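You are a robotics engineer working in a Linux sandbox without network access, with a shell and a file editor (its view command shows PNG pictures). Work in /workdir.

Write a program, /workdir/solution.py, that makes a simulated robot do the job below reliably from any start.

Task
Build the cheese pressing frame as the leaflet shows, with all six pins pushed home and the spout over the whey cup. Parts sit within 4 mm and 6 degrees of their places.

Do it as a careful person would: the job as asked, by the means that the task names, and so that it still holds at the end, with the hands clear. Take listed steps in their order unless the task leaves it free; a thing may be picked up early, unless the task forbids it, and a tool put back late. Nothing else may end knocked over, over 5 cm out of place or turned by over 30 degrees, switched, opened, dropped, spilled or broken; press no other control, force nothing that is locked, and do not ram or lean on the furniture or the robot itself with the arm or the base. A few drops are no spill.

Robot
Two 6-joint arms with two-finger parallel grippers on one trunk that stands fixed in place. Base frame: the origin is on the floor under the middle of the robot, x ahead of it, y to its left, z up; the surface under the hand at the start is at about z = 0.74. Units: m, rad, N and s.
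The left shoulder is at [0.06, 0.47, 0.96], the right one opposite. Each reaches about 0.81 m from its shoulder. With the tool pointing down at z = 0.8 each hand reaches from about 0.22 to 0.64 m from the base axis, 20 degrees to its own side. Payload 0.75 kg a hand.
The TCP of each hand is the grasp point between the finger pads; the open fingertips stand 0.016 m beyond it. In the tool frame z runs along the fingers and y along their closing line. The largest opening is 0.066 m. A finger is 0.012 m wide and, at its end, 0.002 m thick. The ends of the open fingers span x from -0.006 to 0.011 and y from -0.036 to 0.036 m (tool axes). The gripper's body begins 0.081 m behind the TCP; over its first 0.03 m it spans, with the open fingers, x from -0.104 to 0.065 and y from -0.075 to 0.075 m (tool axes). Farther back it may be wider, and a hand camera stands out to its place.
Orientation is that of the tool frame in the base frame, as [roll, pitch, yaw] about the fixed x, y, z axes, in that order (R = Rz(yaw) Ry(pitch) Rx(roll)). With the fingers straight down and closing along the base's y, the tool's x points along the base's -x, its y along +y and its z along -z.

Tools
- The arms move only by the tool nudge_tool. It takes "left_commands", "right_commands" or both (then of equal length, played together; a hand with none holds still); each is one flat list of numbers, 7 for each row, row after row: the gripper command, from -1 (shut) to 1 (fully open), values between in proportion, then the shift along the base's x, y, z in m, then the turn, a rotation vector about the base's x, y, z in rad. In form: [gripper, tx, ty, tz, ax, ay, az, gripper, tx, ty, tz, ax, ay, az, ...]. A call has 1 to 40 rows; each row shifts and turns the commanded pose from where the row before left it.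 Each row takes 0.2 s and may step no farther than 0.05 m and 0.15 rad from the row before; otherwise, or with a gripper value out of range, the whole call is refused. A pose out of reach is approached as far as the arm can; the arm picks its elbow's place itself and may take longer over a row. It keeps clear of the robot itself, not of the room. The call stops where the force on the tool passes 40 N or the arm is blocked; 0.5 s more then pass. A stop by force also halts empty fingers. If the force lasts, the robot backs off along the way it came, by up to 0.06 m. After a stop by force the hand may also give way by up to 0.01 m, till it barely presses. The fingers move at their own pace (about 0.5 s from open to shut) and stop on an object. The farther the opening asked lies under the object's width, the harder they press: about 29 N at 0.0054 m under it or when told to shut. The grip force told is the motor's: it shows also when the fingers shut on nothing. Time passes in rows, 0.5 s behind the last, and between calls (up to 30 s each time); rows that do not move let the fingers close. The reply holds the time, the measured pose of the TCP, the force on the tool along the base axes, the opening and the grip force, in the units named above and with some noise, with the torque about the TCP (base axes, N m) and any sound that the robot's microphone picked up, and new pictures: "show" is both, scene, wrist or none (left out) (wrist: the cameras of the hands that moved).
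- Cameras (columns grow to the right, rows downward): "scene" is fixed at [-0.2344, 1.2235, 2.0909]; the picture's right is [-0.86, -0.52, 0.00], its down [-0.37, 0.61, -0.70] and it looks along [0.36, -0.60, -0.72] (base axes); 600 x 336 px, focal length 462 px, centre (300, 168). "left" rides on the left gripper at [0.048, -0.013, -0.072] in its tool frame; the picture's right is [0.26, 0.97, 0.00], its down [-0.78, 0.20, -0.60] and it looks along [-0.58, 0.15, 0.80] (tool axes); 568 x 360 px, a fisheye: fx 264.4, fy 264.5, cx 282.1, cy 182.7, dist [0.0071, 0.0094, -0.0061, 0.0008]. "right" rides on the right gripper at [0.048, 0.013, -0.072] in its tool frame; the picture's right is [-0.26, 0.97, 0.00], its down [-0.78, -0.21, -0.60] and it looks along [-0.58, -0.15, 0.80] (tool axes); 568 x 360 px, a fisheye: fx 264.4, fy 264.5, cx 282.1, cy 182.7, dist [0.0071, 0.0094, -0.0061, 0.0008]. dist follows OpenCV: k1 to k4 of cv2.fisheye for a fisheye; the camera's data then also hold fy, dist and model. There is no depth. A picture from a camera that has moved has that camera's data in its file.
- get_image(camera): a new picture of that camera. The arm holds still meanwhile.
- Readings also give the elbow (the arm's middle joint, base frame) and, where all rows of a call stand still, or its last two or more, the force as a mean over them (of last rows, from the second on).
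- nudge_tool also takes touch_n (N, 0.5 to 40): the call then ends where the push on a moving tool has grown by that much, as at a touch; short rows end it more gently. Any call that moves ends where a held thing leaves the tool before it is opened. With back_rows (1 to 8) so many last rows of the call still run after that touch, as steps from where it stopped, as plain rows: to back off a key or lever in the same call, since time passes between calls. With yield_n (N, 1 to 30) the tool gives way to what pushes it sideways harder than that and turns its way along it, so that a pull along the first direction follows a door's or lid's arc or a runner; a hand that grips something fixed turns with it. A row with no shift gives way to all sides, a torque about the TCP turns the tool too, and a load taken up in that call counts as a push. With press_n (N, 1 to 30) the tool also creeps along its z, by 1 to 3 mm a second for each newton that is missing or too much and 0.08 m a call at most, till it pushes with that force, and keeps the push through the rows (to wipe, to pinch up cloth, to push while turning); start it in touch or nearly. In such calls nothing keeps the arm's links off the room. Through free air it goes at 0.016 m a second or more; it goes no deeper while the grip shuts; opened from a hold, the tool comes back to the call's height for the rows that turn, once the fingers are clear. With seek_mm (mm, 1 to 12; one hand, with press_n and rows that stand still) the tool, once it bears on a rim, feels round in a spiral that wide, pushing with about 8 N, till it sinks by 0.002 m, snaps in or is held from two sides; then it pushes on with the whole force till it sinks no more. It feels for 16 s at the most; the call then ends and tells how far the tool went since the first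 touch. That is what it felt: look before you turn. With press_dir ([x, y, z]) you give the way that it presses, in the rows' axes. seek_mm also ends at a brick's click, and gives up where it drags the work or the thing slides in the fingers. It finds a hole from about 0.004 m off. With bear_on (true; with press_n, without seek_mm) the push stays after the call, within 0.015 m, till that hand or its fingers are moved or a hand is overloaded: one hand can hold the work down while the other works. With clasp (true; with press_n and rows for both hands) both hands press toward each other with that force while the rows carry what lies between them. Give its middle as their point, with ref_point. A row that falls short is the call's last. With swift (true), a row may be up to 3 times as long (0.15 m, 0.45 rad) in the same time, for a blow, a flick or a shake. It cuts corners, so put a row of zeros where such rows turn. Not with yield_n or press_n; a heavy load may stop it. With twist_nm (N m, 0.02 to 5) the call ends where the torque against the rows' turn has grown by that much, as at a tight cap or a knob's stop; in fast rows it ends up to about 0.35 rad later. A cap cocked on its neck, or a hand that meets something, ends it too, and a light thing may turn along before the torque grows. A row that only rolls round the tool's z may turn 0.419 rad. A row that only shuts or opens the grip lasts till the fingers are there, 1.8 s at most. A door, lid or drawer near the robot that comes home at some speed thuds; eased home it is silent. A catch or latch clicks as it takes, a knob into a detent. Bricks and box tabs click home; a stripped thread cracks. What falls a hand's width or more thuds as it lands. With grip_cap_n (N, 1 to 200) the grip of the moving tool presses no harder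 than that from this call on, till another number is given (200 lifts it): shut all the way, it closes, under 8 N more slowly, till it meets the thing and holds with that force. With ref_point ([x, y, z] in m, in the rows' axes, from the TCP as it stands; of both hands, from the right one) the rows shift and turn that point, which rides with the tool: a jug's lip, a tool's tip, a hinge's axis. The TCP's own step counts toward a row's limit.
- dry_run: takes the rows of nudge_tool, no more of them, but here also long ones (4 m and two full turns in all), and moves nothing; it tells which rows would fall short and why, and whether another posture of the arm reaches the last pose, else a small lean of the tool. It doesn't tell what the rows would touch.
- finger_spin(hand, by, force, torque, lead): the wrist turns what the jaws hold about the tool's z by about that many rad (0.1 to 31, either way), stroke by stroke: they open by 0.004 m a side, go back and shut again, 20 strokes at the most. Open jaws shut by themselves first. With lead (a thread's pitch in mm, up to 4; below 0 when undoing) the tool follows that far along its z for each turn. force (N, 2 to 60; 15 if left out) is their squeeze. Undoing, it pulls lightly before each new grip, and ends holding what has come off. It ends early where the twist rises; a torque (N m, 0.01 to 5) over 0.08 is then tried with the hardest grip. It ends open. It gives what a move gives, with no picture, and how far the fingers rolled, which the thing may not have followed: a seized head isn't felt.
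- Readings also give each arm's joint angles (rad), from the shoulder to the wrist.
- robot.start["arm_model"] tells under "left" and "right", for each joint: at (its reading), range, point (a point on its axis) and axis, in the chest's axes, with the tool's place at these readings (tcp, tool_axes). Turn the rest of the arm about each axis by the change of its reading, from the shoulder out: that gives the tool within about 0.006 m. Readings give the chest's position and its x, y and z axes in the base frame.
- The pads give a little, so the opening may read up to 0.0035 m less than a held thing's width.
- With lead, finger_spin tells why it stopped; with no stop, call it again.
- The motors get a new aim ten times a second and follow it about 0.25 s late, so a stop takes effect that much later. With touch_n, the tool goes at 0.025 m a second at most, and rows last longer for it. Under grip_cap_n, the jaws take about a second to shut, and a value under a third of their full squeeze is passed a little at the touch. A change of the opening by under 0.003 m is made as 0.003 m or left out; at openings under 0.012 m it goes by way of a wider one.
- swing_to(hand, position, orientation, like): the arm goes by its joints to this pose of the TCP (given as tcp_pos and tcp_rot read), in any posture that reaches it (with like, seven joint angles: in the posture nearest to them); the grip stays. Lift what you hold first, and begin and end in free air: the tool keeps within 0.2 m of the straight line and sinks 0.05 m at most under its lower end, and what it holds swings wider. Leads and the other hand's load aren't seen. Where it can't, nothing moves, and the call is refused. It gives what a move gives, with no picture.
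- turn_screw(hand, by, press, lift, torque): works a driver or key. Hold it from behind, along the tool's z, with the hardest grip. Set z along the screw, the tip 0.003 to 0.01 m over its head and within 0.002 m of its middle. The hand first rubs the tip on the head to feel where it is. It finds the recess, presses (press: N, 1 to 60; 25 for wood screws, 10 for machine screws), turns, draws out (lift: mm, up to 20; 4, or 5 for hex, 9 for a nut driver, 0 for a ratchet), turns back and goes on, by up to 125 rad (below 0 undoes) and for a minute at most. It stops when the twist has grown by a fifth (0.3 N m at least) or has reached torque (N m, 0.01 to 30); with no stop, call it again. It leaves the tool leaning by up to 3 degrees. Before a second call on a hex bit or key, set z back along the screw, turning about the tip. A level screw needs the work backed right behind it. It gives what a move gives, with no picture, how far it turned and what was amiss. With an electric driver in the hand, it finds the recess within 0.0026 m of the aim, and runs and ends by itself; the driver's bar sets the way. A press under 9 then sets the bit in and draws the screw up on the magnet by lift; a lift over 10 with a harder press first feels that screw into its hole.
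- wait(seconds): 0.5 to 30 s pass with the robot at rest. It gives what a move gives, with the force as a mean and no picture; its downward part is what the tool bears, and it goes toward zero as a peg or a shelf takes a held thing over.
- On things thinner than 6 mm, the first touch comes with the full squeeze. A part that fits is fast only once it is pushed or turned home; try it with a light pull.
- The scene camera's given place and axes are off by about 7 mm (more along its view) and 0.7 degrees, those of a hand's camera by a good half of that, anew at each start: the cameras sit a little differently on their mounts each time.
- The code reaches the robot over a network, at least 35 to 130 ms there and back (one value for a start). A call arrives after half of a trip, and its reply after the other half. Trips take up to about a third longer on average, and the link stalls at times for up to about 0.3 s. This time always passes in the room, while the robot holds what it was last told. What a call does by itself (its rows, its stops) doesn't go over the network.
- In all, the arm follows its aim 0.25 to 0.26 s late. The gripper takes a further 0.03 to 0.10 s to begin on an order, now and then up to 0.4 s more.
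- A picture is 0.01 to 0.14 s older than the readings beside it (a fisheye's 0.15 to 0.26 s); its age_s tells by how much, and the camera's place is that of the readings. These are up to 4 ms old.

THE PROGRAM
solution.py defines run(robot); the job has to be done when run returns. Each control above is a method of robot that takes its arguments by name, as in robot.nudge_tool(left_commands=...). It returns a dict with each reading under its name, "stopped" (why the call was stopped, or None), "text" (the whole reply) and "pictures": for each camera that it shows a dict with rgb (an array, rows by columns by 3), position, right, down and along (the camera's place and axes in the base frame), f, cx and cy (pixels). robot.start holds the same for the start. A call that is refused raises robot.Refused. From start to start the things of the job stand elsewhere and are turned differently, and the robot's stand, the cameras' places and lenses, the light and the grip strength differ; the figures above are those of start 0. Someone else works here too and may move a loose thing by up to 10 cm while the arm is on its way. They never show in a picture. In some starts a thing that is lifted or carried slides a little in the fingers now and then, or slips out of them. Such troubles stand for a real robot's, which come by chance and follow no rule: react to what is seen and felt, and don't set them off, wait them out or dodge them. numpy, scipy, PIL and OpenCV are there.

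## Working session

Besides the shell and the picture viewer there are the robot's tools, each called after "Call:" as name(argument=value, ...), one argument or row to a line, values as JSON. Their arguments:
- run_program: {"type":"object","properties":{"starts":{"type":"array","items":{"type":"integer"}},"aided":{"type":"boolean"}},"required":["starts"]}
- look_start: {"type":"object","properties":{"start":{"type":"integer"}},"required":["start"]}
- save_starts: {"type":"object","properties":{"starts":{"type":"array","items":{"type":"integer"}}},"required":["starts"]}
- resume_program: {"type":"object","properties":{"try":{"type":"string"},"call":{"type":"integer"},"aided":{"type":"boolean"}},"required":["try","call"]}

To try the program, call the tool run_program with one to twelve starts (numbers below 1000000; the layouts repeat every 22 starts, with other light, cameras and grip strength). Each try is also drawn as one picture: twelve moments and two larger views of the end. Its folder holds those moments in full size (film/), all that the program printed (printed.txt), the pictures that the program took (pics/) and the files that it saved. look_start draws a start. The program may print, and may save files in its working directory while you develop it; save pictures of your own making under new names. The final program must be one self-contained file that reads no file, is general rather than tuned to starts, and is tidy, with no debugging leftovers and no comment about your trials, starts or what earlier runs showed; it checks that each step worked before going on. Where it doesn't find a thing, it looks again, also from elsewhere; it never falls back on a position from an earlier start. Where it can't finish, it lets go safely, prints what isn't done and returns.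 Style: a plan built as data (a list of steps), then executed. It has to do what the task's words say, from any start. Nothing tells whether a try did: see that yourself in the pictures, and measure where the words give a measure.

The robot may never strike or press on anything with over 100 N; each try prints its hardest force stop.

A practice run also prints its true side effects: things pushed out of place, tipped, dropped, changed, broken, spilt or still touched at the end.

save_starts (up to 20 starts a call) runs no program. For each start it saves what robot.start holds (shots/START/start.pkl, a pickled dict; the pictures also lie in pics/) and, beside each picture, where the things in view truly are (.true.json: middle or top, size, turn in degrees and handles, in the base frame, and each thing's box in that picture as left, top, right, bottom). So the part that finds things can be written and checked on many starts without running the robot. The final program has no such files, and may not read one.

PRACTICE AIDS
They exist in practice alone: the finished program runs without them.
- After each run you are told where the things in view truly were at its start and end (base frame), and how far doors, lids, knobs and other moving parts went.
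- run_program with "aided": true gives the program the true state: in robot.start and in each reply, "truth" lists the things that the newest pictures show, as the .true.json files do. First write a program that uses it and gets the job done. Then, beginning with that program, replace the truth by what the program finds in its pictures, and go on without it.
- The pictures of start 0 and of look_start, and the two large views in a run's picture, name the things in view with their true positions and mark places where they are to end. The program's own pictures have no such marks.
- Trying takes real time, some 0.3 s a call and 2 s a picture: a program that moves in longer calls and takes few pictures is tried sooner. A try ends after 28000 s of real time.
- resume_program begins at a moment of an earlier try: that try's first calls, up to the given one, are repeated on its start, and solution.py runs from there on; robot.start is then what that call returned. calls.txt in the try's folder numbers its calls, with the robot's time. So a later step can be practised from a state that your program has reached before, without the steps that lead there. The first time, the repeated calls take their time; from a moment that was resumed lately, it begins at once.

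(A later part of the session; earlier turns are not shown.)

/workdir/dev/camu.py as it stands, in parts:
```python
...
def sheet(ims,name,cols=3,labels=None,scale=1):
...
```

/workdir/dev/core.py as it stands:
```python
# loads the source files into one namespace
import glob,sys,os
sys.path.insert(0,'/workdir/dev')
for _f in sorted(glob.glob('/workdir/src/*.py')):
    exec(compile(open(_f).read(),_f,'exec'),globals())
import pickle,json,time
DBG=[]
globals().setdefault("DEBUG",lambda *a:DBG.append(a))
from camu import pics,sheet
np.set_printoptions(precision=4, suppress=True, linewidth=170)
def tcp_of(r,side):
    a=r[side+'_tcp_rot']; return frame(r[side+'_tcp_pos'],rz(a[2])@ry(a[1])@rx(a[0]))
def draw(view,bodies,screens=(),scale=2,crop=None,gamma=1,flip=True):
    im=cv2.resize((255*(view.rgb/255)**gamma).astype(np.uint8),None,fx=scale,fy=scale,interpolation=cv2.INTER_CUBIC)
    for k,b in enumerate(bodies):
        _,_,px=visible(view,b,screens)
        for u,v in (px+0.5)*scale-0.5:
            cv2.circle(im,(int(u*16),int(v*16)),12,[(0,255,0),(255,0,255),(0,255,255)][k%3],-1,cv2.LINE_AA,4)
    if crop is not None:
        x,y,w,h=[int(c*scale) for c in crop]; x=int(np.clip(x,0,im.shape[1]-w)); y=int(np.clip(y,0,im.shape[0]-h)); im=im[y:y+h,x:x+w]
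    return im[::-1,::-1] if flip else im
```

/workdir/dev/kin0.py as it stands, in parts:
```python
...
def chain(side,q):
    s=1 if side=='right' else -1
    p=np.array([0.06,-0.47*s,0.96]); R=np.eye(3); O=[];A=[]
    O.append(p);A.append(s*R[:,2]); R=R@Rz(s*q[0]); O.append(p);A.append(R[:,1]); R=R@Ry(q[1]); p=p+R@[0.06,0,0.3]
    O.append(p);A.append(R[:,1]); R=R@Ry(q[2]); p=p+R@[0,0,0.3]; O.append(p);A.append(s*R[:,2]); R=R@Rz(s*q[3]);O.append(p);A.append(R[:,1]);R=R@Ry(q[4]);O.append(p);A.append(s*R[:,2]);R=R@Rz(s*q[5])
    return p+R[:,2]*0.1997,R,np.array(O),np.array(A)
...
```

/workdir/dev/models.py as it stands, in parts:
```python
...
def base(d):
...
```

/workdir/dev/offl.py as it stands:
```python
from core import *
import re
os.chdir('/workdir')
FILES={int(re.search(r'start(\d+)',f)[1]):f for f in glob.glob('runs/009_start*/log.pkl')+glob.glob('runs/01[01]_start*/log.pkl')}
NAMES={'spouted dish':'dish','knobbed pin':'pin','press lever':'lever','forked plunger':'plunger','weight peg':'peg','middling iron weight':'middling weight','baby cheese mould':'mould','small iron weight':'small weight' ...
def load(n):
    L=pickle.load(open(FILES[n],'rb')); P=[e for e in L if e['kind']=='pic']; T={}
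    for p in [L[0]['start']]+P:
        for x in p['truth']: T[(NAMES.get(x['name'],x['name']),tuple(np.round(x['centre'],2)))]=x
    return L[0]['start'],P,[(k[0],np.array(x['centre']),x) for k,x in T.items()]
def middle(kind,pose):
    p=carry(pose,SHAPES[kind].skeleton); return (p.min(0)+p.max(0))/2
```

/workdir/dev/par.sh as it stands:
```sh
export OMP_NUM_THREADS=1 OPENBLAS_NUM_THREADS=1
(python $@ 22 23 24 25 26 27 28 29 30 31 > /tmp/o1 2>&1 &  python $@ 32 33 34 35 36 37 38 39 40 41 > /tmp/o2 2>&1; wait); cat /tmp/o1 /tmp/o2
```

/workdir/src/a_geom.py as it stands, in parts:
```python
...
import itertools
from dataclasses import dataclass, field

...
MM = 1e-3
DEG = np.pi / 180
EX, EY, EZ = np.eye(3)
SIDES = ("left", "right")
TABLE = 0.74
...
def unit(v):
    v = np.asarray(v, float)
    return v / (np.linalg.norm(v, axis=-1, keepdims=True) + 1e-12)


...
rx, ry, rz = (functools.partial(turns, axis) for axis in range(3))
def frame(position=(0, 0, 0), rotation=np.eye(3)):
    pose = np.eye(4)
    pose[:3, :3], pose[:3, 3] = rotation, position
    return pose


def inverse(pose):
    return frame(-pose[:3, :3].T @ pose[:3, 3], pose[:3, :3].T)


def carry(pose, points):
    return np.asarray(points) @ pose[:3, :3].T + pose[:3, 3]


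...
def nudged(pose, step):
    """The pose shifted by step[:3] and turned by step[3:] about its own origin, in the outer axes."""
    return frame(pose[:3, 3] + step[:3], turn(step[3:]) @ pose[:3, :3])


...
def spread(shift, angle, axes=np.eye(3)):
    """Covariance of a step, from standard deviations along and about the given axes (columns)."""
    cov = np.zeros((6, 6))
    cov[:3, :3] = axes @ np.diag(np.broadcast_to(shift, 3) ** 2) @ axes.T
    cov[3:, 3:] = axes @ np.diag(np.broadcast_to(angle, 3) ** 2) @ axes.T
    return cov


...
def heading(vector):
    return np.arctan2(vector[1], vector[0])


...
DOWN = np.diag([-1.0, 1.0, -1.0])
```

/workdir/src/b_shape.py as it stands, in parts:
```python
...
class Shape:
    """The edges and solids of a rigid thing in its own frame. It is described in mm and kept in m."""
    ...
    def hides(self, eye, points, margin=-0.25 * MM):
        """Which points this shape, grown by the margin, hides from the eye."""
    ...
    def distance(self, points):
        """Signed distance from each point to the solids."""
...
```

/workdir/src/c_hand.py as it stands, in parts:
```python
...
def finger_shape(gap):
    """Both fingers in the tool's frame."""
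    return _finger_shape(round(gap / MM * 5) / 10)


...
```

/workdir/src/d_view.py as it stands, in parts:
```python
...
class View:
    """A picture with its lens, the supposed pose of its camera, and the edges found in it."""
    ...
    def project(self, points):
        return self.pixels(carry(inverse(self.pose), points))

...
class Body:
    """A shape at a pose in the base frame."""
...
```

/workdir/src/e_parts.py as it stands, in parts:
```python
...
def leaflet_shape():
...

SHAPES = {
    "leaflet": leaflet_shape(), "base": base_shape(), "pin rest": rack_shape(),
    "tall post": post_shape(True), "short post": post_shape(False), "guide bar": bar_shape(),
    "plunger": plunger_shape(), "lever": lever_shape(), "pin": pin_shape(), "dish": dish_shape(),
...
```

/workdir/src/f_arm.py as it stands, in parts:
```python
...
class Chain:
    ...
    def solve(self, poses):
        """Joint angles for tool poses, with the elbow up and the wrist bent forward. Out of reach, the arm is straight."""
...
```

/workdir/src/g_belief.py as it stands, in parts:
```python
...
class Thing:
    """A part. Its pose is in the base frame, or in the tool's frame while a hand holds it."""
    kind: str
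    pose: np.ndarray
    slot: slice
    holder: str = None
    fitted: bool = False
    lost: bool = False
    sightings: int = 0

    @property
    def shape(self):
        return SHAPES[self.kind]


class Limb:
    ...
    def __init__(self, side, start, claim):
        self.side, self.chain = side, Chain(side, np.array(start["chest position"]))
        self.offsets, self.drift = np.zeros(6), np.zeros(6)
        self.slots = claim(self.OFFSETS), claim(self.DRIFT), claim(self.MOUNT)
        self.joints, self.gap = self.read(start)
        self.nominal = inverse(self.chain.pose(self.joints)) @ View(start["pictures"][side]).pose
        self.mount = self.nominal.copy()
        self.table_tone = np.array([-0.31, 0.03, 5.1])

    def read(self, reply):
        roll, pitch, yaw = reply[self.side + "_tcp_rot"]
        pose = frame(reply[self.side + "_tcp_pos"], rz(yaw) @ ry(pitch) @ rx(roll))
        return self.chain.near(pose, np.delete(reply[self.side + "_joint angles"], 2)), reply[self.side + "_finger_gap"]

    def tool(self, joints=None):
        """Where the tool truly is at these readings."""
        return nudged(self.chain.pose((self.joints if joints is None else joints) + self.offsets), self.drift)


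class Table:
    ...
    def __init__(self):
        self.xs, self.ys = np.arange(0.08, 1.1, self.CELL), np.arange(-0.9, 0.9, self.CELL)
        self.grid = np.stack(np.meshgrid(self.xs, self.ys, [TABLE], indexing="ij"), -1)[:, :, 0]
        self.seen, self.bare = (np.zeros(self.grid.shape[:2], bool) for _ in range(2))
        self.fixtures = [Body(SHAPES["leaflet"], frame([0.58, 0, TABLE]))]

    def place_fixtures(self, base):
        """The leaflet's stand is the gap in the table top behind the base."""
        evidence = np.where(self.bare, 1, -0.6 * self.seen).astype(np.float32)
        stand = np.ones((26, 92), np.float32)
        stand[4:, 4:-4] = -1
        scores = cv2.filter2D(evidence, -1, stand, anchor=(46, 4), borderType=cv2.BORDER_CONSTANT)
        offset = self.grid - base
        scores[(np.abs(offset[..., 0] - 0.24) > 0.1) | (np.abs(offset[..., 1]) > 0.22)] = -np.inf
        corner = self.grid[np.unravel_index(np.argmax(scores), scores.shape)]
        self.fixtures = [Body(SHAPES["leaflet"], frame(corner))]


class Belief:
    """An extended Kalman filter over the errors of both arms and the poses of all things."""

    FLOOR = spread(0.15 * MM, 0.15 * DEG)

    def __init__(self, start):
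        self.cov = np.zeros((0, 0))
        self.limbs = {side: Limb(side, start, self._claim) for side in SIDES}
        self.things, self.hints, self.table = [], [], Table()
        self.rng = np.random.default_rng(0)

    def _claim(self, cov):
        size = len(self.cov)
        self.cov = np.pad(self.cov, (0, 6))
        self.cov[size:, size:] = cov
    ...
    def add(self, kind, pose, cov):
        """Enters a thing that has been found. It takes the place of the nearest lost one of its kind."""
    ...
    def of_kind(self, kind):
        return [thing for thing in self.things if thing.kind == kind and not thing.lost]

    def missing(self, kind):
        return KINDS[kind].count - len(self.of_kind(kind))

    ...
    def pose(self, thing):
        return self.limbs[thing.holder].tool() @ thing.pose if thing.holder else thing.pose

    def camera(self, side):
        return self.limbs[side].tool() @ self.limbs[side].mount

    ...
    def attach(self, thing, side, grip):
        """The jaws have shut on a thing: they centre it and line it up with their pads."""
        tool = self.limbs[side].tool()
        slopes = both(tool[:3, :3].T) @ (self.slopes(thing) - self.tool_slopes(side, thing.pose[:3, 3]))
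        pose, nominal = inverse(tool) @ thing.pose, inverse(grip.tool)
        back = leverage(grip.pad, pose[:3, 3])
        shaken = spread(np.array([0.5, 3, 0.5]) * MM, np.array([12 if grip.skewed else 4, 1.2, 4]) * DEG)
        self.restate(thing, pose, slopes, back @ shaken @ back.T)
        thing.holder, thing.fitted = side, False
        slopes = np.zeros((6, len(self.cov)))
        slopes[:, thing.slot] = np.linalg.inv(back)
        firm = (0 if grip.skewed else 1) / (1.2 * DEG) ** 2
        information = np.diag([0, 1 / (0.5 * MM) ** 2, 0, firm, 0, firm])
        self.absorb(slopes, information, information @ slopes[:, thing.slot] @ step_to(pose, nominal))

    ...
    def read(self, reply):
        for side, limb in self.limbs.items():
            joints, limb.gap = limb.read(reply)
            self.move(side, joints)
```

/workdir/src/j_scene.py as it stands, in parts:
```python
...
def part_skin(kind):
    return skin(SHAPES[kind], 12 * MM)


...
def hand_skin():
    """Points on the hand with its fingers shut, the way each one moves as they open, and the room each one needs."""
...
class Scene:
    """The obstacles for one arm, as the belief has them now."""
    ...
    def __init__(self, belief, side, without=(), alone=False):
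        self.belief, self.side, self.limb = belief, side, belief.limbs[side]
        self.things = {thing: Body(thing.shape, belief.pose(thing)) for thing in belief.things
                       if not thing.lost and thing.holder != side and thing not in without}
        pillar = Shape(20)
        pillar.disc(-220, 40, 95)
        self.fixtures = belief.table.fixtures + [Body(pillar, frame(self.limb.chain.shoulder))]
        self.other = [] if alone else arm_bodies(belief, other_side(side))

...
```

```bash
cd /workdir && python - <<'E'
import re
# --- table map: outline, free spots, neighbour's side
p='src/g_belief.py'; s=open(p).read()
s=s.replace('''        corner = self.grid[np.unravel_index(np.argmax(scores), scores.shape)]
        self.fixtures = [Body(SHAPES["leaflet"], frame(corner))]
''','''        corner = self.grid[np.unravel_index(np.argmax(scores), scores.shape)]
        self.fixtures = [Body(SHAPES["leaflet"], frame(corner))]

    def top(self):
        """The cells of the table top: the hull of the largest bare patch."""
        solid = cv2.morphologyEx(self.bare.astype(np.uint8), cv2.MORPH_OPEN, np.ones((7, 7), np.uint8))
        patch = max(cv2.findContours(solid, cv2.RETR_EXTERNAL, cv2.CHAIN_APPROX_SIMPLE)[0], key=cv2.contourArea)
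        return cv2.fillConvexPoly(np.zeros_like(solid), cv2.convexHull(patch), 1)

    def mark_edge(self):
        """Beyond the right end of the table stands a neighbour's work."""
        ends = [self.ys[row.argmax()] for row in self.top()[(self.xs > 0.45) & (self.xs < 0.75)] if row.any()]
        self.beyond = [Body(SHAPES["neighbour"], frame([0.53, np.median(ends) - 0.02, TABLE]))]

    def cells(self, points):
        index = np.rint((points[..., :2] - self.grid[0, 0, :2]) / self.CELL).astype(int)
        return np.clip(index[..., 0], 0, len(self.xs) - 1), np.clip(index[..., 1], 0, len(self.ys) - 1)
''')
s=s.replace('''        self.fixtures = [Body(SHAPES["leaflet"], frame([0.58, 0, TABLE]))]
''','''        self.fixtures, self.beyond = [Body(SHAPES["leaflet"], frame([0.58, 0, TABLE]))], []
''')
s=s.replace('''        self.table_tone = np.array([-0.31, 0.03, 5.1])
''','''        self.table_tone = np.array([-0.31, 0.03, 5.1])
        self.anchored = False       # whether this arm's camera has been tied to the base plate
''')
s=s.replace('''    def tool(self, joints=None):
        """Where the tool truly is at these readings."""
        return nudged(self.chain.pose((self.joints if joints is None else joints) + self.offsets), self.drift)
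''','''    def tool(self):
        """Where the tool truly is."""
        return nudged(self.chain.pose(self.joints + self.offsets), self.drift)
''')
open(p,'w').write(s)
p='src/e_parts.py'; s=open(p).read()
s=s.replace('''SHAPES = {
    "leaflet": leaflet_shape(),''','''def neighbour_shape():
    shape = Shape(20)
    shape.box(200, 150, 0, 280, x=200, y=-150)
    return shape


SHAPES = {
    "neighbour": neighbour_shape(), "leaflet": leaflet_shape(),''')
open(p,'w').write(s)
p='src/j_scene.py'; s=open(p).read()
s=s.replace("self.fixtures = belief.table.fixtures + [Body(pillar","self.fixtures = belief.table.fixtures + belief.table.beyond + [Body(pillar")
open(p,'w').write(s)
E
cat > src/k_planner.py <<'E'


# ---------------------------------------------------------------- choosing arms, grips, spots and viewpoints

@dataclass
class Berth:
    """Where a part is taken or left: its pose there, the way out, how far that runs in its mates, and the mates."""
    pose: np.ndarray
    way: np.ndarray = field(default_factory=EZ.copy)
    depth: float = 0.0
    mates: tuple = ()


@dataclass
class Hold:
    """How an arm serves a berth: the grip, the symmetry that the part is turned by, and the opening of the jaws."""
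    cost: float
    side: str
    grip: Grip
    symmetry: np.ndarray
    gap: float


@dataclass
class Move:
    """The next move of a part: the hold that picks it up, and the spot for it if it cannot go straight to its seat."""
    cost: float
    thing: Thing
    pick: Hold
    spot: Berth = None


BACK_OFF = 60 * MM      # the open hand comes and goes this far along its fingers
STAND_OFF = 25 * MM     # a part is brought this near to its mates by a free route
RELAY_COST = 1.6


@functools.cache
def usable_grips(kind):
    """The grips in which the part stays clear of the palm. Those that hide its leading end from the camera cost more."""
    palm, grips = hand_skin()[0][~hand_skin()[1].any(1)], []
    for grip in GRIPS[kind][0]:
        if SHAPES[kind].distance(carry(grip.tool, palm)).min() > 5 * MM:
            end = carry(inverse(grip.tool), [0.04 * (kind == "pin"), 0, 0]) - (0.048, 0, -0.072)
            grips.append(replace(grip, cost=grip.cost + 0.5 * (end[0] > 0 and kind not in ("lever", "guide bar"))))
    return grips


def stations(tools, berth):
    """Tool poses on the way of the open hand to the part, and on the way of the part out of the berth."""
    backs, outs = np.array([0, 0.2, 0.5, 1]) * BACK_OFF, np.linspace(0, berth.depth + STAND_OFF, 4)[1:]
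    poses = np.repeat(tools[:, None], len(backs) + len(outs), 1)
    poses[:, :len(backs), :3, 3] -= backs[:, None] * tools[:, None, :3, 2]
    poses[:, len(backs):, :3, 3] += outs[:, None] * berth.way
    return poses, len(backs)


def strains(limb, tools):
    joints = limb.chain.solve(tools).reshape(tools.shape[:-2] + (6,))
    return limb.chain.strain(joints - limb.offsets), joints


def level_tools(tools, grips):
    """Whether the fingers of these tools (grips by symmetries) could reach a part that lies on the table."""
    skewed = np.array([grip.skewed for grip in grips])[:, None]
    return (tools[..., 2, 2] < -0.6) & (skewed | (np.abs(tools[..., 2, 1]) < 0.2))


def holds(scene, kind, berth, grips, taking):
    """The best hold for each of these grips that can serve the berth."""
    if not grips:
        return {}
    symmetries = GRIPS[kind][1]
    in_part = np.array([grip.tool for grip in grips])
    tools = berth.pose @ symmetries @ in_part[:, None]
    which, turned = np.nonzero(np.ones(tools.shape[:2], bool) if berth.mates else level_tools(tools, grips))
    if not len(which):
        return {}
    poses, opened = stations(tools[which, turned], berth)
    strain, joints = strains(scene.limb, poses)
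    cost = strain.max(1) + 2 * np.abs(poses[:, 0, 2, 1]) * (kind == "pin" and not berth.mates)
    keep = np.flatnonzero(cost < 2.5)
    if not len(keep):
        return {}
    which, turned, joints, cost = which[keep], turned[keep], joints[keep], cost[keep]
    widths = np.array([grips[k].width for k in which])

    def crowding(rows, gaps, load=None):
        table, rest = scene.room(rows.reshape(-1, 6), np.repeat(gaps, rows.shape[1]), load, berth.mates)
        table, rest = table.reshape(rows.shape[:2]).min(1), rest.reshape(rows.shape[:2]).min(1)
        return np.where((table > -0.5 * MM) & (rest > 0), 1.2 * np.clip(1 - rest / (8 * MM), 0, 1) ** 2, np.inf)

    loads = np.repeat(np.linalg.inv(in_part)[which], joints.shape[1] - opened, 0)
    cost = cost + crowding(joints[:, opened:], widths, (kind, loads))
    best = {}
    for spare, extra in ((20 * MM, 0.0), (10 * MM, 0.35)) if taking else ((9 * MM, 0.0),):
        gaps = np.clip(widths + spare, 15 * MM, MAX_GAP)
        total = cost + crowding(joints[:, :opened], gaps) + extra
        for k in np.flatnonzero(np.isfinite(total)):
            grip = grips[which[k]]
            if grip not in best or total[k] < best[grip].cost:
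                best[grip] = Hold(total[k], scene.side, grip, symmetries[turned[k]], gaps[k])
    return best


def free_spots(belief, thing, count):
    """Random poses in which the part would lie on the bare table clear of all others, and the room round each."""
    table, kind = belief.table, KINDS[thing.kind]
    free = table.top()
    for body in table.fixtures + [Body(other.shape, other.pose) for other in belief.things
                                  if other is not thing and not other.lost and not other.holder]:
        rows, columns = table.cells(carry(body.pose, body.shape.skeleton))
        cv2.fillConvexPoly(free, cv2.convexHull(np.column_stack([columns, rows]).astype(np.int32)), 0)
    room = cv2.distanceTransform(free, cv2.DIST_L2, 5) * table.CELL
    cells = table.grid[(room > 20 * MM) & (table.grid[..., 0] < 0.7)]
    poses = np.array([kind.at(x, y, belief.rng.uniform(-np.pi, np.pi)) for x, y, _ in cells[belief.rng.integers(len(cells), size=count)]])
    room = room[table.cells(part_skin(kind.name) @ poses[:, :3, :3].transpose(0, 2, 1) + poses[:, None, :3, 3])].min(1)
    return poses[room > 14 * MM], room[room > 14 * MM]


def reach_costs(belief, kind, poses, others):
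    """For each pose on the table a lower bound on the cost of serving it, with the holds at the move's other end."""
    best = np.full(len(poses), np.inf)
    for side, other in others.items():
        grips = sorted(other, key=lambda grip: grip.cost + other[grip].cost)[:40]
        if grips:
            in_part = GRIPS[kind][1] @ np.array([grip.tool for grip in grips])[:, None]
            which, turned = np.nonzero(level_tools(poses[0] @ in_part, grips))
            if len(which):
                costs = np.array([grip.cost + other[grip].cost for grip in grips])[which]
                best = np.minimum(best, (strains(belief.limbs[side], poses[:, None] @ in_part[which, turned])[0] + costs).min(1))
    return best


def cheapest(first, second):
    """The cost of the best pair of holds with the same arm and grip, and the first of that pair."""
    pairs = [(grip.cost + hold.cost + second[side][grip].cost, hold)
             for side in first for grip, hold in first[side].items() if grip in second.get(side, ())]
    return min(pairs, key=lambda pair: pair[0], default=(np.inf, None))


class Planner:
    """Works out moves for one part, with some things thought away if asked."""

    def __init__(self, belief, thing, without=(), sides=SIDES):
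        self.belief, self.thing, self.kind = belief, thing, thing.kind
        self.scenes = {side: Scene(belief, side, (thing, *without), alone=True) for side in sides}

    def serve(self, berth, taking, among=None):
        return {side: holds(scene, self.kind, berth, list(among.get(side, ())) if among else usable_grips(self.kind), taking)
                for side, scene in self.scenes.items()}

    @functools.cached_property
    def picks(self):
        if self.thing.holder:
            grip = replace(self.thing.grip, tool=inverse(self.thing.pose), cost=0.0)
            return {self.thing.holder: {grip: Hold(0.0, self.thing.holder, grip, np.eye(4), grip.width)}}
        return self.serve(Berth(self.thing.pose), True)

    def fittings(self, seat):
        return self.serve(seat, False, {side: [grip for grip in usable_grips(self.kind) if not grip.skewed] for side in SIDES})

    def direct(self, fittings):
        cost, pick = cheapest(self.picks, fittings)
        return Move(cost, self.thing, pick)

    def relay(self, fittings=None, dislike=lambda places: 0):
        """The best move to a spot on the table, from which the part can then be fitted (if fittings are given)."""
        poses, room = free_spots(self.belief, self.thing, 2500)
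        best = Move(np.inf, self.thing, None)
        if not len(poses):
            return best
        plain = RELAY_COST + 0.6 * np.clip(1 - room / (45 * MM), 0, 1) ** 2 + dislike(poses[:, :3, 3])
        bounds = plain + reach_costs(self.belief, self.kind, poses, self.picks)
        if fittings:
            bounds += reach_costs(self.belief, self.kind, poses, fittings)
        for tried, k in enumerate(np.argsort(bounds)[:40]):
            if bounds[k] + 0.03 * tried >= best.cost:
                break
            spot = Berth(poses[k])
            cost, pick = cheapest(self.picks, self.serve(spot, False, self.picks))
            if fittings and np.isfinite(cost):
                cost += cheapest(self.serve(spot, True, fittings), fittings)[0]
            if cost + plain[k] < best.cost:
                best = Move(cost + plain[k], self.thing, pick, spot)
        return best


def viewpoints(belief, side, target, distance, lowest=60, tried=()):
    """Joint angles, best first, from which the camera sees a point clear of the fingers, from at least so many degrees up."""
    limb, scene = belief.limbs[side], Scene(belief, side)
    sight = unit(limb.mount[:3, :3] @ [0, -0.36, 1])
    yaw, pitch, roll, far = (grid.ravel() for grid in np.meshgrid(
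        np.arange(-180, 180, 15) * DEG, np.arange(-70, 51, 10) * DEG, np.array([-20, 0, 20]) * DEG, [0.85, 1, 1.2]))
    tools = np.tile(np.eye(4), (len(yaw), 1, 1))
    tools[:, :3, :3] = rz(yaw) @ ry(pitch) @ rx(roll) @ DOWN
    rays = tools[:, :3, :3] @ sight
    eyes = target - rays * distance * far[:, None]
    tools[:, :3, 3] = eyes - tools[:, :3, :3] @ limb.mount[:3, 3]
    strain, joints = strains(limb, tools)
    cost = (strain + 0.2 * np.linalg.norm(joints - limb.joints, axis=1) + 1.5 * np.abs(np.log(far)) + 0.5 * np.abs(roll)
            + 4 * np.maximum(lowest * DEG - np.arcsin(-rays[:, 2]), 0))
    for eye in tried:
        cost += 2 * np.exp(-np.linalg.norm(eyes - eye, axis=1) / (0.35 * distance))
    order = np.argsort(cost)[:200]
    order = order[np.isfinite(cost[order])]
    if not len(order):
        return []
    held = belief.held(side)
    room = np.minimum(*scene.room(joints[order], MAX_GAP, held and (held.kind, held.pose)))
    cost = np.where(room > 15 * MM, cost[order], np.inf)
    for body in list(scene.things.values()) + scene.fixtures + scene.other:
        into = inverse(body.pose)
        if body.shape.distance(carry(into, [target]))[0] > 12 * MM:
            cost += 2 * body.shape.hides(carry(into, target), carry(into, eyes[order]), 4 * MM)
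    return [joints[order[k]] for k in np.argsort(cost)[:4] if np.isfinite(cost[k])]
E
sed -i 's/^from dataclasses import dataclass, field/from dataclasses import dataclass, field, replace/' src/a_geom.py
python - <<'E'
p='/workdir/src/g_belief.py'; s=open(p).read()
s=s.replace("    holder: str = None\n","    holder: str = None\n    grip: object = None\n")
s=s.replace("thing.holder, thing.fitted = side, False","thing.holder, thing.grip, thing.fitted = side, grip, False")
open(p,'w').write(s)
E
cat > dev/plan0.py <<'E'
from offl import *
def full(n):
    b,T=pickle.load(open(f'dev/bel{n}.pkl','rb')); b.table.beyond=[]; b.table.mark_edge()
    off=[(t.kind,min((middle(t.kind,t.pose)-x[1] for x in T if x[0]==t.kind),key=np.linalg.norm)) for t in b.things if any(x[0]==t.kind for x in T)]
    m=np.median([o for k,o in off],0)
    for k,c,x in T:
        if k in KINDS and b.missing(k) and all(np.linalg.norm(middle(k,t.pose)-c-m)>0.02 for t in b.of_kind(k)):
            yaw=np.radians(x.get('turn',0)) if not isinstance(x.get('turn',0),list) else 0
            b.add(k,KINDS[k].at(*(c+m)[:2],yaw),spread(MM,DEG))
    return b
SEATS=[('short post',(0,-85,18.4),EZ,37),('tall post',(0,85,18.4),EZ,37),('pin',(-16.5,-85,40),-EX,40),('pin',(-16.5,85,40),-EX,40),('cup',(-96.7,0,1),EZ,6),('dish',(0,0,18.4),EZ,6),('mould',(0,0,22.4),EZ,16),('follower',(0,0,64.3),EZ,18),('guide bar',(0,0,133.2),EZ,80),('pin',(-10.6,-85,160.6),-EX,40),('pin',(-10.6,85,160.6),-EX,40),('plunger',(0,0,94.3),EZ,57),('lever',(0,0,187.5),EZ,26),('pin',(-10.6,85,199),-EX,40),('pin',(-9.7,0,198.3),-EX,40),('peg',(0,-150.2,193),EZ,15),('large weight',(0,-150.2,212),EZ,62),('middling weight',(0,-150.2,228),EZ,46),('small weight',(0,-150.2,244),EZ,30)]
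def tilt(g): return round(float(np.degrees(np.arccos(abs(g.tool[2,2])))))
if __name__=='__main__':
  for n in map(int,sys.argv[1:]):
    b=full(n); base=b.of_kind('base')[0]; out=[]; t0=time.time()
    for kind,at,way,depth in SEATS:
        things=[t for t in b.of_kind(kind) if not t.fitted]
        if not things: out.append(kind[:2]+'?'); continue
        seat=Berth(base.pose@frame(np.array(at)*MM),base.pose[:3,:3]@way,depth*MM,tuple(t for t in b.things if t.fitted or t is base))
        P=[Planner(b,t) for t in things]; fit_=P[0].fittings(seat)
        m=min((p.direct(fit_) for p in P),key=lambda m:m.cost)
        if m.cost>RELAY_COST+0.8:
            p=min(P,key=lambda p:min([h.cost+g.cost for s in p.picks for g,h in p.picks[s].items()],default=9)); m=min(m,p.relay(fit_),key=lambda m:m.cost)
        if m.pick is None: out.append(f"{kind[:3].upper()}:FAIL(p{sum(map(len,p.picks.values()))},f{sum(map(len,fit_.values()))})")
        else: out.append(f"{kind[:2]}{m.pick.side[0].upper()}{'>' if m.spot else ''}{m.cost:.1f}")
        m.thing.pose=seat.pose; m.thing.fitted=True
    print(n,' '.join(out),round(time.time()-t0),flush=True)
E
python - <<'E'
import sys; sys.path.insert(0,'/workdir/dev')
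from offl import *
st,P,T=load(28); print([x for k,c,x in T if k in('tall post','dish')][:2]); print(len(hand_skin()[0]),{k:(len(usable_grips(k)),len(GRIPS[k][0])) for k in GRIPS})
E
time python dev/plan0.py 23
```

```text
[{'name': 'tall post', 'centre': [0.612, 0.458, 0.753], 'size': [0.026, 0.026, 0.195], 'yaw': 96.0, 'tilt': 90, 'foot_top_z': [0.74, 0.766]}, {'name': 'spouted dish', 'centre': [0.585, -0.136, 0.754], 'size': [0.1, 0.136, 0.029], 'yaw': 178.0, 'tilt': 0, 'foot_top_z': [0.74, 0.769]}]
405 {'tall post': (67, 68), 'short post': (68, 68), 'plunger': (90, 90), 'guide bar': (228, 230), 'lever': (272, 276), 'dish': (462, 462), 'mould': (22, 22), 'cup': (12, 12), 'follower': (12, 12), 'peg': (12, 12), 'large weight': (12, 12), 'middling weight': (12, 12), 'small weight': (12, 12), 'pin': (36, 36)}
23 shL0.7 taL>3.0 piR0.3 piL0.2 cuL0.3 diR1.9 MOU:FAIL(p0,f21) foL1.0 guL1.7 piR0.1 piR>1.7 plL0.3 leL>4.5 piR2.5 piR>3.1 peR0.1 laR0.2 miR1.0 smR1.0 27
real	0m27.318s
user	0m33.822s
sys	0m0.580s
```

```bash
cd /workdir && python - <<'E'
p='dev/plan0.py'; s=open(p).read()
s=s.replace("yaw=np.radians(x.get('turn',0)) if not isinstance(x.get('turn',0),list) else 0","yaw=np.radians(x['yaw']-90*(x['tilt']==90))")
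open(p,'w').write(s)
E
time bash dev/par.sh dev/plan0.py
```

```text
22 SHO:FAIL(p0,f32) taL1.0 piR1.1 piL1.0 cuL0.3 DIS:FAIL(p108,f21) moR>1.8 foL0.6 guL0.0 piR1.1 piR>2.0 plL0.6 LEV:FAIL(p0,f59) piR>2.3 PIN:FAIL(p0,f40) peR0.3 laR0.4 miL1.1 smR1.1 37
23 shL0.7 taL>3.0 piR0.3 piL0.2 cuL0.3 diR1.8 MOU:FAIL(p0,f21) foL1.0 guL1.7 piR0.1 piR>1.7 plL0.3 leL>4.5 piR2.5 piR>3.1 peR0.1 laR0.2 miR1.0 smR1.0 20
24 SHO:FAIL(p0,f20) TAL:FAIL(p0,f20) piR0.9 piL1.7 cuL0.3 DIS:FAIL(p43,f25) moR>2.4 foR>2.4 guL0.0 piR1.8 piR>2.0 plL0.3 leL0.5 piR>3.7 PIN:FAIL(p0,f32) peL0.3 laL0.2 miR1.7 smR1.7 36
25 shL0.2 taL>3.1 piR0.3 piL0.7 cuL0.3 diR>2.3 moR1.0 foL1.2 guL0.1 piR1.0 piL3.1 plL0.3 LEV:FAIL(p0,f54) PIN:FAIL(p0,f38) PIN:FAIL(p0,f38) peR0.1 laR0.1 miR0.9 smR0.9 29
26 shL0.2 taL0.2 piR0.1 piR0.7 cuL2.2 diR>2.1 moR0.1 foR0.5 guL1.7 piR1.9 PIN:FAIL(p0,f34) plL0.3 LEV:FAIL(p0,f54) PIN:FAIL(p0,f48) PIN:FAIL(p0,f42) peR0.1 laR0.0 miR0.9 smR0.8 24
27 shL0.2 taL0.1 piR0.1 piL0.3 cuL0.3 diL>2.7 moR>1.9 foL0.2 guL0.0 piL0.7 piR>2.2 plL0.3 leL>4.9 piR>1.9 PIN:FAIL(p0,f39) peR0.3 laL0.1 miR1.2 smR1.2 38
28 SHO:FAIL(p0,f26) TAL:FAIL(p0,f20) piR0.3 piL1.8 cuL0.3 diR>3.2 moR1.4 foL0.1 guL0.1 piR1.7 piR>2.6 plL0.3 leL>3.7 PIN:FAIL(p0,f39) PIN:FAIL(p0,f38) peR0.1 laR0.1 miR0.9 smR0.9 25
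29 shL0.2 taL1.2 piR0.2 piL0.7 cuL0.3 DIS:FAIL(p90,f29) moR>1.9 foL0.7 guL0.3 piR0.5 piL>1.7 plL0.4 leL1.2 piR1.9 piR>2.7 peR0.1 laR0.2 miR0.9 smR0.9 33
30 shL0.2 taL1.1 piR0.2 piL0.2 CUP:FAIL(p12,f0) diR1.4 moR0.9 foL0.6 guL0.0 piL0.6 piR>2.6 plL0.9 LEV:FAIL(p0,f81) piR2.3 PIN:FAIL(p0,f43) peR0.2 laR0.1 miR0.8 smR0.8 32
31 SHO:FAIL(p0,f34) taL1.2 piR0.2 piR>2.0 cuL0.3 diL>3.1 moR>1.7 foL0.6 guL0.0 piR1.7 piL2.7 plL0.9 leL0.1 piL3.6 PIN:FAIL(p0,f39) peR0.4 laR0.4 miR1.2 smR1.2 30
32 SHO:FAIL(p0,f32) taL>2.2 piR0.1 piR0.5 cuL0.3 diR1.1 moR0.2 foL0.1 guL0.0 piR0.3 piR1.4 plL0.3 leL0.2 piR1.5 piR>1.7 peR0.0 laR0.0 miR0.8 smR0.8 31
33 shL0.2 taL0.0 piR0.2 piL0.7 cuL0.3 diR0.5 moR0.2 foR0.7 guL0.0 piR1.1 PIN:FAIL(p0,f36) plL0.3 leL0.3 PIN:FAIL(p0,f50) PIN:FAIL(p0,f42) peR0.0 laR0.0 miR1.3 smR0.9 27
34 SHO:FAIL(p0,f33) taL0.9 piR0.1 piR>2.1 cuL0.3 diR>2.3 moR>1.8 foL0.3 guL0.0 piR1.8 piR>2.6 plL1.2 leL0.4 piL3.3 PIN:FAIL(p0,f42) peR0.1 laR0.2 miR0.9 smR0.9 47
35 shL0.2 taL0.0 piR0.6 piR1.4 cuL0.3 diR0.4 moR0.0 foR0.1 guL1.8 piR1.4 piL>2.2 plL0.8 leL0.7 piR1.3 piR1.8 peR0.0 laR0.0 miR1.0 smR0.8 27
36 SHO:FAIL(p0,f36) taL1.2 piR0.2 piL>1.7 cuL0.3 diL>4.0 moR>1.8 foL0.2 guL0.0 piR1.0 piR>3.2 plL1.1 leL>2.6 piR>3.2 PIN:FAIL(p0,f41) peR0.1 laR0.1 miR0.9 smR0.9 26
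37 shL0.6 taL0.1 piR0.1 piL1.6 cuL0.3 DIS:FAIL(p44,f21) moR>1.8 foL0.9 guL0.0 piL2.0 piR>1.9 plL0.3 leL>1.7 PIN:FAIL(p0,f31) PIN:FAIL(p0,f40) peR0.3 laR0.4 miR1.1 smR1.1 27
38 shL0.2 taL0.6 piR0.4 piL0.8 cuL0.3 diL>3.2 moR>2.3 foL0.1 GUI:FAIL(p0,f60) piL0.7 piL1.6 plL0.5 leL0.9 piR>2.6 PIN:FAIL(p0,f33) peR0.7 LAR:FAIL(p0,f11) miR1.6 smR1.6 25
39 shL0.2 taL0.0 piR0.1 piL0.9 cuL0.3 diR0.5 moR0.1 foR0.5 guL0.0 piR1.8 piR>3.1 plL0.8 LEV:FAIL(p0,f105) piR4.0 PIN:FAIL(p0,f45) peR0.0 laR0.0 miR0.8 smR0.8 34
40 shL>2.7 taL1.2 piL0.1 piL0.8 CUP:FAIL(p12,f0) DIS:FAIL(p113,f29) moR>1.8 foL0.5 guL0.0 piR0.7 piR>1.7 plL0.3 leL0.4 piR1.9 PIN:FAIL(p0,f42) peL0.5 laR0.2 miR0.9 smR0.9 28
41 shL0.2 taL0.8 piR0.1 piL0.4 cuL0.3 DIS:FAIL(p9,f29) moR>1.8 foL0.6 guL0.0 piR0.3 piL2.1 plL0.4 leL0.2 piR>3.5 PIN:FAIL(p0,f41) peR0.1 laR0.2 miR0.9 smR0.9 30
real	5m3.814s
user	9m46.187s
sys	0m10.191s
```

```bash
cd /workdir && cat > dev/diag.py <<'E'
from plan0 import *
def why(b,t,berth=None,grips=None):
    berth=berth or Berth(t.pose); out=[]
    for side in SIDES:
        sc=Scene(b,side,(t,),True); G=grips or usable_grips(t.kind); S=GRIPS[t.kind][1]; ip=np.array([g.tool for g in G]); tools=berth.pose@S@ip[:,None]
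        w,u=np.nonzero(np.ones(tools.shape[:2],bool) if berth.mates else level_tools(tools,G))
        if not len(w): out.append('nolevel'); continue
        poses,op=stations(tools[w,u],berth); st,J=strains(sc.limb,poses); st=st.max(1); k=np.flatnonzero(st<2.5)
        if not len(k): out.append(f'{side[0]}:reach'); continue
        gaps=np.clip(np.array([G[i].width for i in w[k]])+.01,.015,MAX_GAP)
        ta,re=[x.reshape(len(k),-1).min(1) for x in sc.room(J[k,:op].reshape(-1,6),np.repeat(gaps,op))]
        ta2,re2=[x.reshape(len(k),-1).min(1) for x in sc.room(J[k,op:].reshape(-1,6),np.repeat(gaps-.01,3),(t.kind,np.repeat(np.linalg.inv(ip)[w[k]],3,0)),berth.mates)]
        i=np.argmax(np.minimum(np.minimum(ta,ta2)+.0005,np.minimum(re,re2))); who=[]
        for o,body in list(sc.things.items()):
            keep=sc.things; sc.things={o:body}; f=sc.fixtures; sc.fixtures=[]
            r=min(sc.room(J[k[i],:op],gaps[i])[1].min(),sc.room(J[k[i],op:],gaps[i]-.01,(t.kind,np.linalg.inv(ip)[w[k[i]]]),berth.mates)[1].min()); sc.things=keep; sc.fixtures=f
            if r<0: who.append(o.kind)
        out.append(f'{side[0]}:n{len(k)} st{st[k[i]]:.1f} table{min(ta[i],ta2[i])*1e3:.1f} rest{re[i]*1e3:.1f} load{re2[i]*1e3:.1f} {who}')
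    return out
if __name__=='__main__':
  for n in map(int,sys.argv[1:]):
    b=full(n)
    for t in b.things:
        if t.kind in FIXED: continue
        p=Planner(b,t)
        if not any(p.picks.values()): print(n,t.kind,np.round(middle(t.kind,t.pose),3),round(np.degrees(heading(t.pose[:3,2] if 'post' in t.kind else t.pose[:3,0]))),*why(b,t))
E
time bash dev/par.sh dev/diag.py
```

```text
22 pin [ 0.289 -0.004  0.75 ] -2 l:n97 st0.0 table2.5 rest19.8 load-2.2 ['pin rest'] r:n104 st0.0 table2.5 rest19.8 load-2.2 ['pin rest']
22 short post [0.545 0.522 0.753] 86 l:n66 st0.2 table2.2 rest4.4 load-4.0 ['tall post'] r:reach
22 tall post [0.636 0.464 0.753] -17 l:n33 st0.8 table1.9 rest-1.1 load-11.0 ['guide bar', 'short post'] r:reach
22 lever [0.612 0.175 0.75 ] -105 l:n81 st0.5 table1.5 rest-7.9 load-20.3 ['base'] r:reach
23 mould [ 0.785 -0.262  0.77 ] 171 l:reach r:reach
24 guide bar [0.495 0.479 0.749] 6 l:n456 st0.0 table1.4 rest-3.4 load-4.9 ['tall post'] r:reach
24 short post [0.559 0.532 0.753] 90 l:n64 st1.7 table2.1 rest12.9 load-9.1 ['tall post'] r:reach
24 tall post [0.607 0.474 0.753] 1 l:n23 st0.2 table1.8 rest16.8 load-9.1 ['guide bar', 'short post'] r:reach
25 lever [0.616 0.089 0.75 ] 159 l:reach r:reach
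25 pin [ 0.328 -0.103  0.754] 140 l:n32 st0.0 table9.3 rest-2.6 load-1.2 ['pin rest'] r:n108 st0.0 table6.4 rest-2.4 load-1.6 ['pin rest']
25 pin [ 0.351 -0.242  0.748] -83 l:reach r:n108 st0.0 table3.4 rest-2.3 load0.5 ['pin rest']
26 pin [ 0.376 -0.042  0.743] 21 l:n33 st1.2 table-1.5 rest-1.1 load-0.8 ['base', 'pin'] r:n78 st0.0 table-1.3 rest-0.2 load-0.8 ['base', 'pin']
26 pin [0.358 0.081 0.741] -122 l:n70 st0.0 table-3.6 rest17.5 load24.3 [] r:n14 st0.7 table-4.4 rest15.4 load24.0 []
26 pin [0.293 0.052 0.737] 70 l:n72 st0.0 table-8.0 rest30.0 load30.0 [] r:n46 st0.0 table-8.0 rest30.0 load30.0 []
26 lever [0.599 0.06  0.75 ] 127 l:reach r:n9 st0.4 table1.5 rest-9.3 load-8.6 ['base']
27 pin [0.351 0.11  0.747] -86 l:n100 st0.9 table-1.9 rest-7.4 load-3.1 ['base'] r:n22 st0.3 table-1.9 rest-8.3 load-4.3 ['base']
28 guide bar [0.472 0.366 0.749] -18 l:n456 st0.0 table1.2 rest30.0 load-9.3 ['tall post', 'short post'] r:reach
28 pin [ 0.268 -0.257  0.743] -14 l:reach r:n92 st0.0 table-1.9 rest4.3 load2.5 []
28 pin [0.554 0.162 0.744] -87 l:n60 st0.5 table-3.3 rest-7.0 load-2.1 ['base'] r:reach
28 tall post [0.61  0.457 0.753] 6 l:n25 st0.0 table2.1 rest-4.6 load-8.6 ['guide bar', 'short post'] r:reach
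28 short post [0.558 0.432 0.753] 0 l:n28 st0.0 table2.2 rest-9.3 load-8.5 ['guide bar', 'tall post'] r:reach
30 lever [0.534 0.089 0.75 ] 81 l:n122 st0.0 table1.5 rest13.4 load-8.6 ['base'] r:reach
31 short post [0.502 0.427 0.753] 56 l:n65 st0.0 table1.8 rest3.3 load-10.3 ['tall post'] r:reach
31 pin [ 0.301 -0.102  0.754] 66 l:n16 st0.6 table5.3 rest-2.6 load-1.8 ['pin rest'] r:n52 st0.6 table5.2 rest-2.3 load-2.2 ['pin rest']
31 tall post [0.612 0.483 0.753] 1 l:n22 st0.0 table1.7 rest30.0 load-6.9 ['short post'] r:reach
32 tall post [0.662 0.348 0.753] -15 l:n15 st0.0 table1.8 rest1.7 load-9.1 ['short post'] r:reach
32 short post [0.578 0.363 0.753] -2 l:n28 st0.6 table1.8 rest-3.8 load-10.6 ['tall post'] r:reach
33 pin [0.425 0.175 0.745] -4 l:n100 st0.2 table-4.2 rest-8.0 load-6.4 ['base'] r:reach
33 pin [ 0.258 -0.412  0.739] 120 l:reach r:n85 st1.1 table-5.7 rest-0.8 load5.5 ['small weight']
33 pin [ 0.265 -0.341  0.756] -13 l:reach r:n79 st1.5 table11.6 rest-0.5 load4.6 ['pin rest']
34 short post [0.514 0.486 0.753] 94 l:n66 st0.0 table1.4 rest-7.6 load-9.0 ['tall post'] r:reach
34 tall post [0.59  0.487 0.753] -14 l:n37 st0.9 table1.8 rest16.2 load-8.8 ['short post'] r:reach
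34 pin [0.257 0.013 0.748] -178 l:n98 st0.0 table0.7 rest-2.1 load-2.1 ['pin rest'] r:n84 st0.0 table0.7 rest-2.1 load-2.1 ['pin rest']
36 pin [ 0.627 -0.178  0.746] -60 l:reach r:reach
36 short post [0.554 0.463 0.753] 109 l:n66 st0.0 table1.7 rest7.5 load-3.8 ['tall post'] r:reach
36 tall post [0.648 0.469 0.753] 7 l:n23 st0.7 table1.8 rest16.9 load-11.8 ['short post'] r:reach
37 pin [0.316 0.049 0.754] 94 l:n65 st0.1 table7.2 rest-2.0 load-0.6 ['pin rest'] r:n62 st0.0 table5.3 rest-2.3 load-2.3 ['pin rest']
37 pin [ 0.49  -0.125  0.747] 97 l:reach r:n80 st0.0 table-0.8 rest-1.2 load1.7 ['large weight']
38 large weight [ 0.681 -0.105  0.748] 0 l:reach r:reach
38 lever [0.595 0.202 0.75 ] 6 l:n126 st0.1 table1.7 rest13.4 load-2.9 ['guide bar'] r:reach
38 pin [ 0.603 -0.216  0.747] 14 l:reach r:n40 st0.4 table-0.6 rest0.5 load3.2 []
38 guide bar [0.66  0.286 0.749] 92 l:n154 st0.6 table1.3 rest-13.7 load-32.0 ['base', 'lever'] r:reach
39 pin [ 0.569 -0.367  0.747] 88 l:reach r:n72 st0.0 table1.0 rest16.2 load-0.3 ['middling weight']
39 lever [0.527 0.072 0.75 ] -88 l:n107 st0.1 table1.4 rest26.4 load-43.9 ['base'] r:n2 st0.4 table1.8 rest-5.4 load-43.9 ['base']
41 pin [ 0.388 -0.14   0.746] 142 l:reach r:n108 st0.0 table-3.2 rest-6.4 load-3.7 ['large weight']
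real	1m25.125s
user	2m42.836s
sys	0m2.496s
```

```bash
cd /workdir && cat > dev/t.py <<'E'
from offl import *
ims=[];lab=[]
for n,xy in ((27,(0.351,0.11)),(28,(0.554,0.162)),(33,(0.425,0.175)),(26,(0.376,-0.042)),(41,(0.388,-0.14)),(25,(0.328,-0.103)),(25,(0.351,-0.242)),(31,(0.301,-0.102)),(34,(0.257,0.013)),(37,(0.316,0.049)),(22,(0.289,-0.004)),(33,(0.265,-0.341))):
    st,P,T=load(n); b,_=pickle.load(open(f'dev/bel{n}.pkl','rb')); best=None
    for e in P:
        l=b.limbs[e['side']]; l.joints,_=l.read(e['r']); l.drift*=0; v=View(e['pic']); v.pose=b.camera(e['side']); X=np.array([*xy,0.748]); px=v.project(X)
        hid=finger_shape(0.066).hides(l.mount[:3,3],carry(inverse(l.tool()),[X]),0.004)[0]
        d=np.linalg.norm(X-v.pose[:3,3])+hid+(not(40<px[0]<528 and 30<px[1]<330))
        if best is None or d<best[0]: best=(d,v,px)
    d,v,px=best; ims.append(draw(v,[],scale=4,crop=(px[0]-40,px[1]-35,80,70))); lab.append(n)
    t=min((x for k,c,x in T if k=='pin'),key=lambda x:np.linalg.norm(np.array(x['centre'][:2])-xy)); print(n,t['centre'],t['yaw'],t['tilt'],t['foot_top_z'])
sheet(ims,'v/a.png',4,lab)
for n in (23,25,27):
    b,T=pickle.load(open(f'dev/bel{n}.pkl','rb'))
    for k,c,x in T:
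        if k in('tall post','short post','lever','guide bar','dish','plunger') and b.of_kind(k): R=b.of_kind(k)[0].pose[:3,:3]@KINDS[k].resting[:3,:3].T; print(n,k,x['yaw'],round(np.degrees(heading(R[:,0]))),end='; ')
E
python dev/t.py
```

```text
27 [0.357, 0.108, 0.748] -176.0 11 [0.738, 0.757]
28 [0.556, 0.164, 0.748] -178.0 0 [0.74, 0.756]
33 [0.424, 0.178, 0.748] -96.0 0 [0.74, 0.756]
26 [0.377, -0.038, 0.748] -71.0 11 [0.738, 0.757]
41 [0.38, -0.139, 0.748] 52.0 11 [0.738, 0.757]
25 [0.325, -0.098, 0.756] -128.0 99 [0.747, 0.765]
25 [0.352, -0.238, 0.756] -83.0 11 [0.746, 0.765]
31 [0.301, -0.104, 0.756] -22.0 34 [0.745, 0.767]
34 [0.26, 0.011, 0.761] -178.0 1 [0.753, 0.77]
37 [0.318, 0.05, 0.756] 4.0 11 [0.746, 0.765]
22 [0.287, 0.0, 0.755] -89.0 15 [0.739, 0.771]
33 [0.267, -0.343, 0.756] -104.0 0 [0.748, 0.764]
23 tall post 70.0 71; 23 short post 92.0 93; 23 guide bar -95.0 -4; 23 plunger -98.0 83; 23 lever 146.0 -123; 25 tall post 92.0 91; 25 short post 127.0 127; 25 dish -6.0 83; 25 guide bar -98.0 -8; 25 plunger -72.0 107; 25 lever 69.0 159; 27 tall post 102.0 101; 27 short post 106.0 105; 27 dish -25.0 65; 27 guide bar -84.0 6; 27 plunger -91.0 89; 27 lever -86.0 3; 
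```

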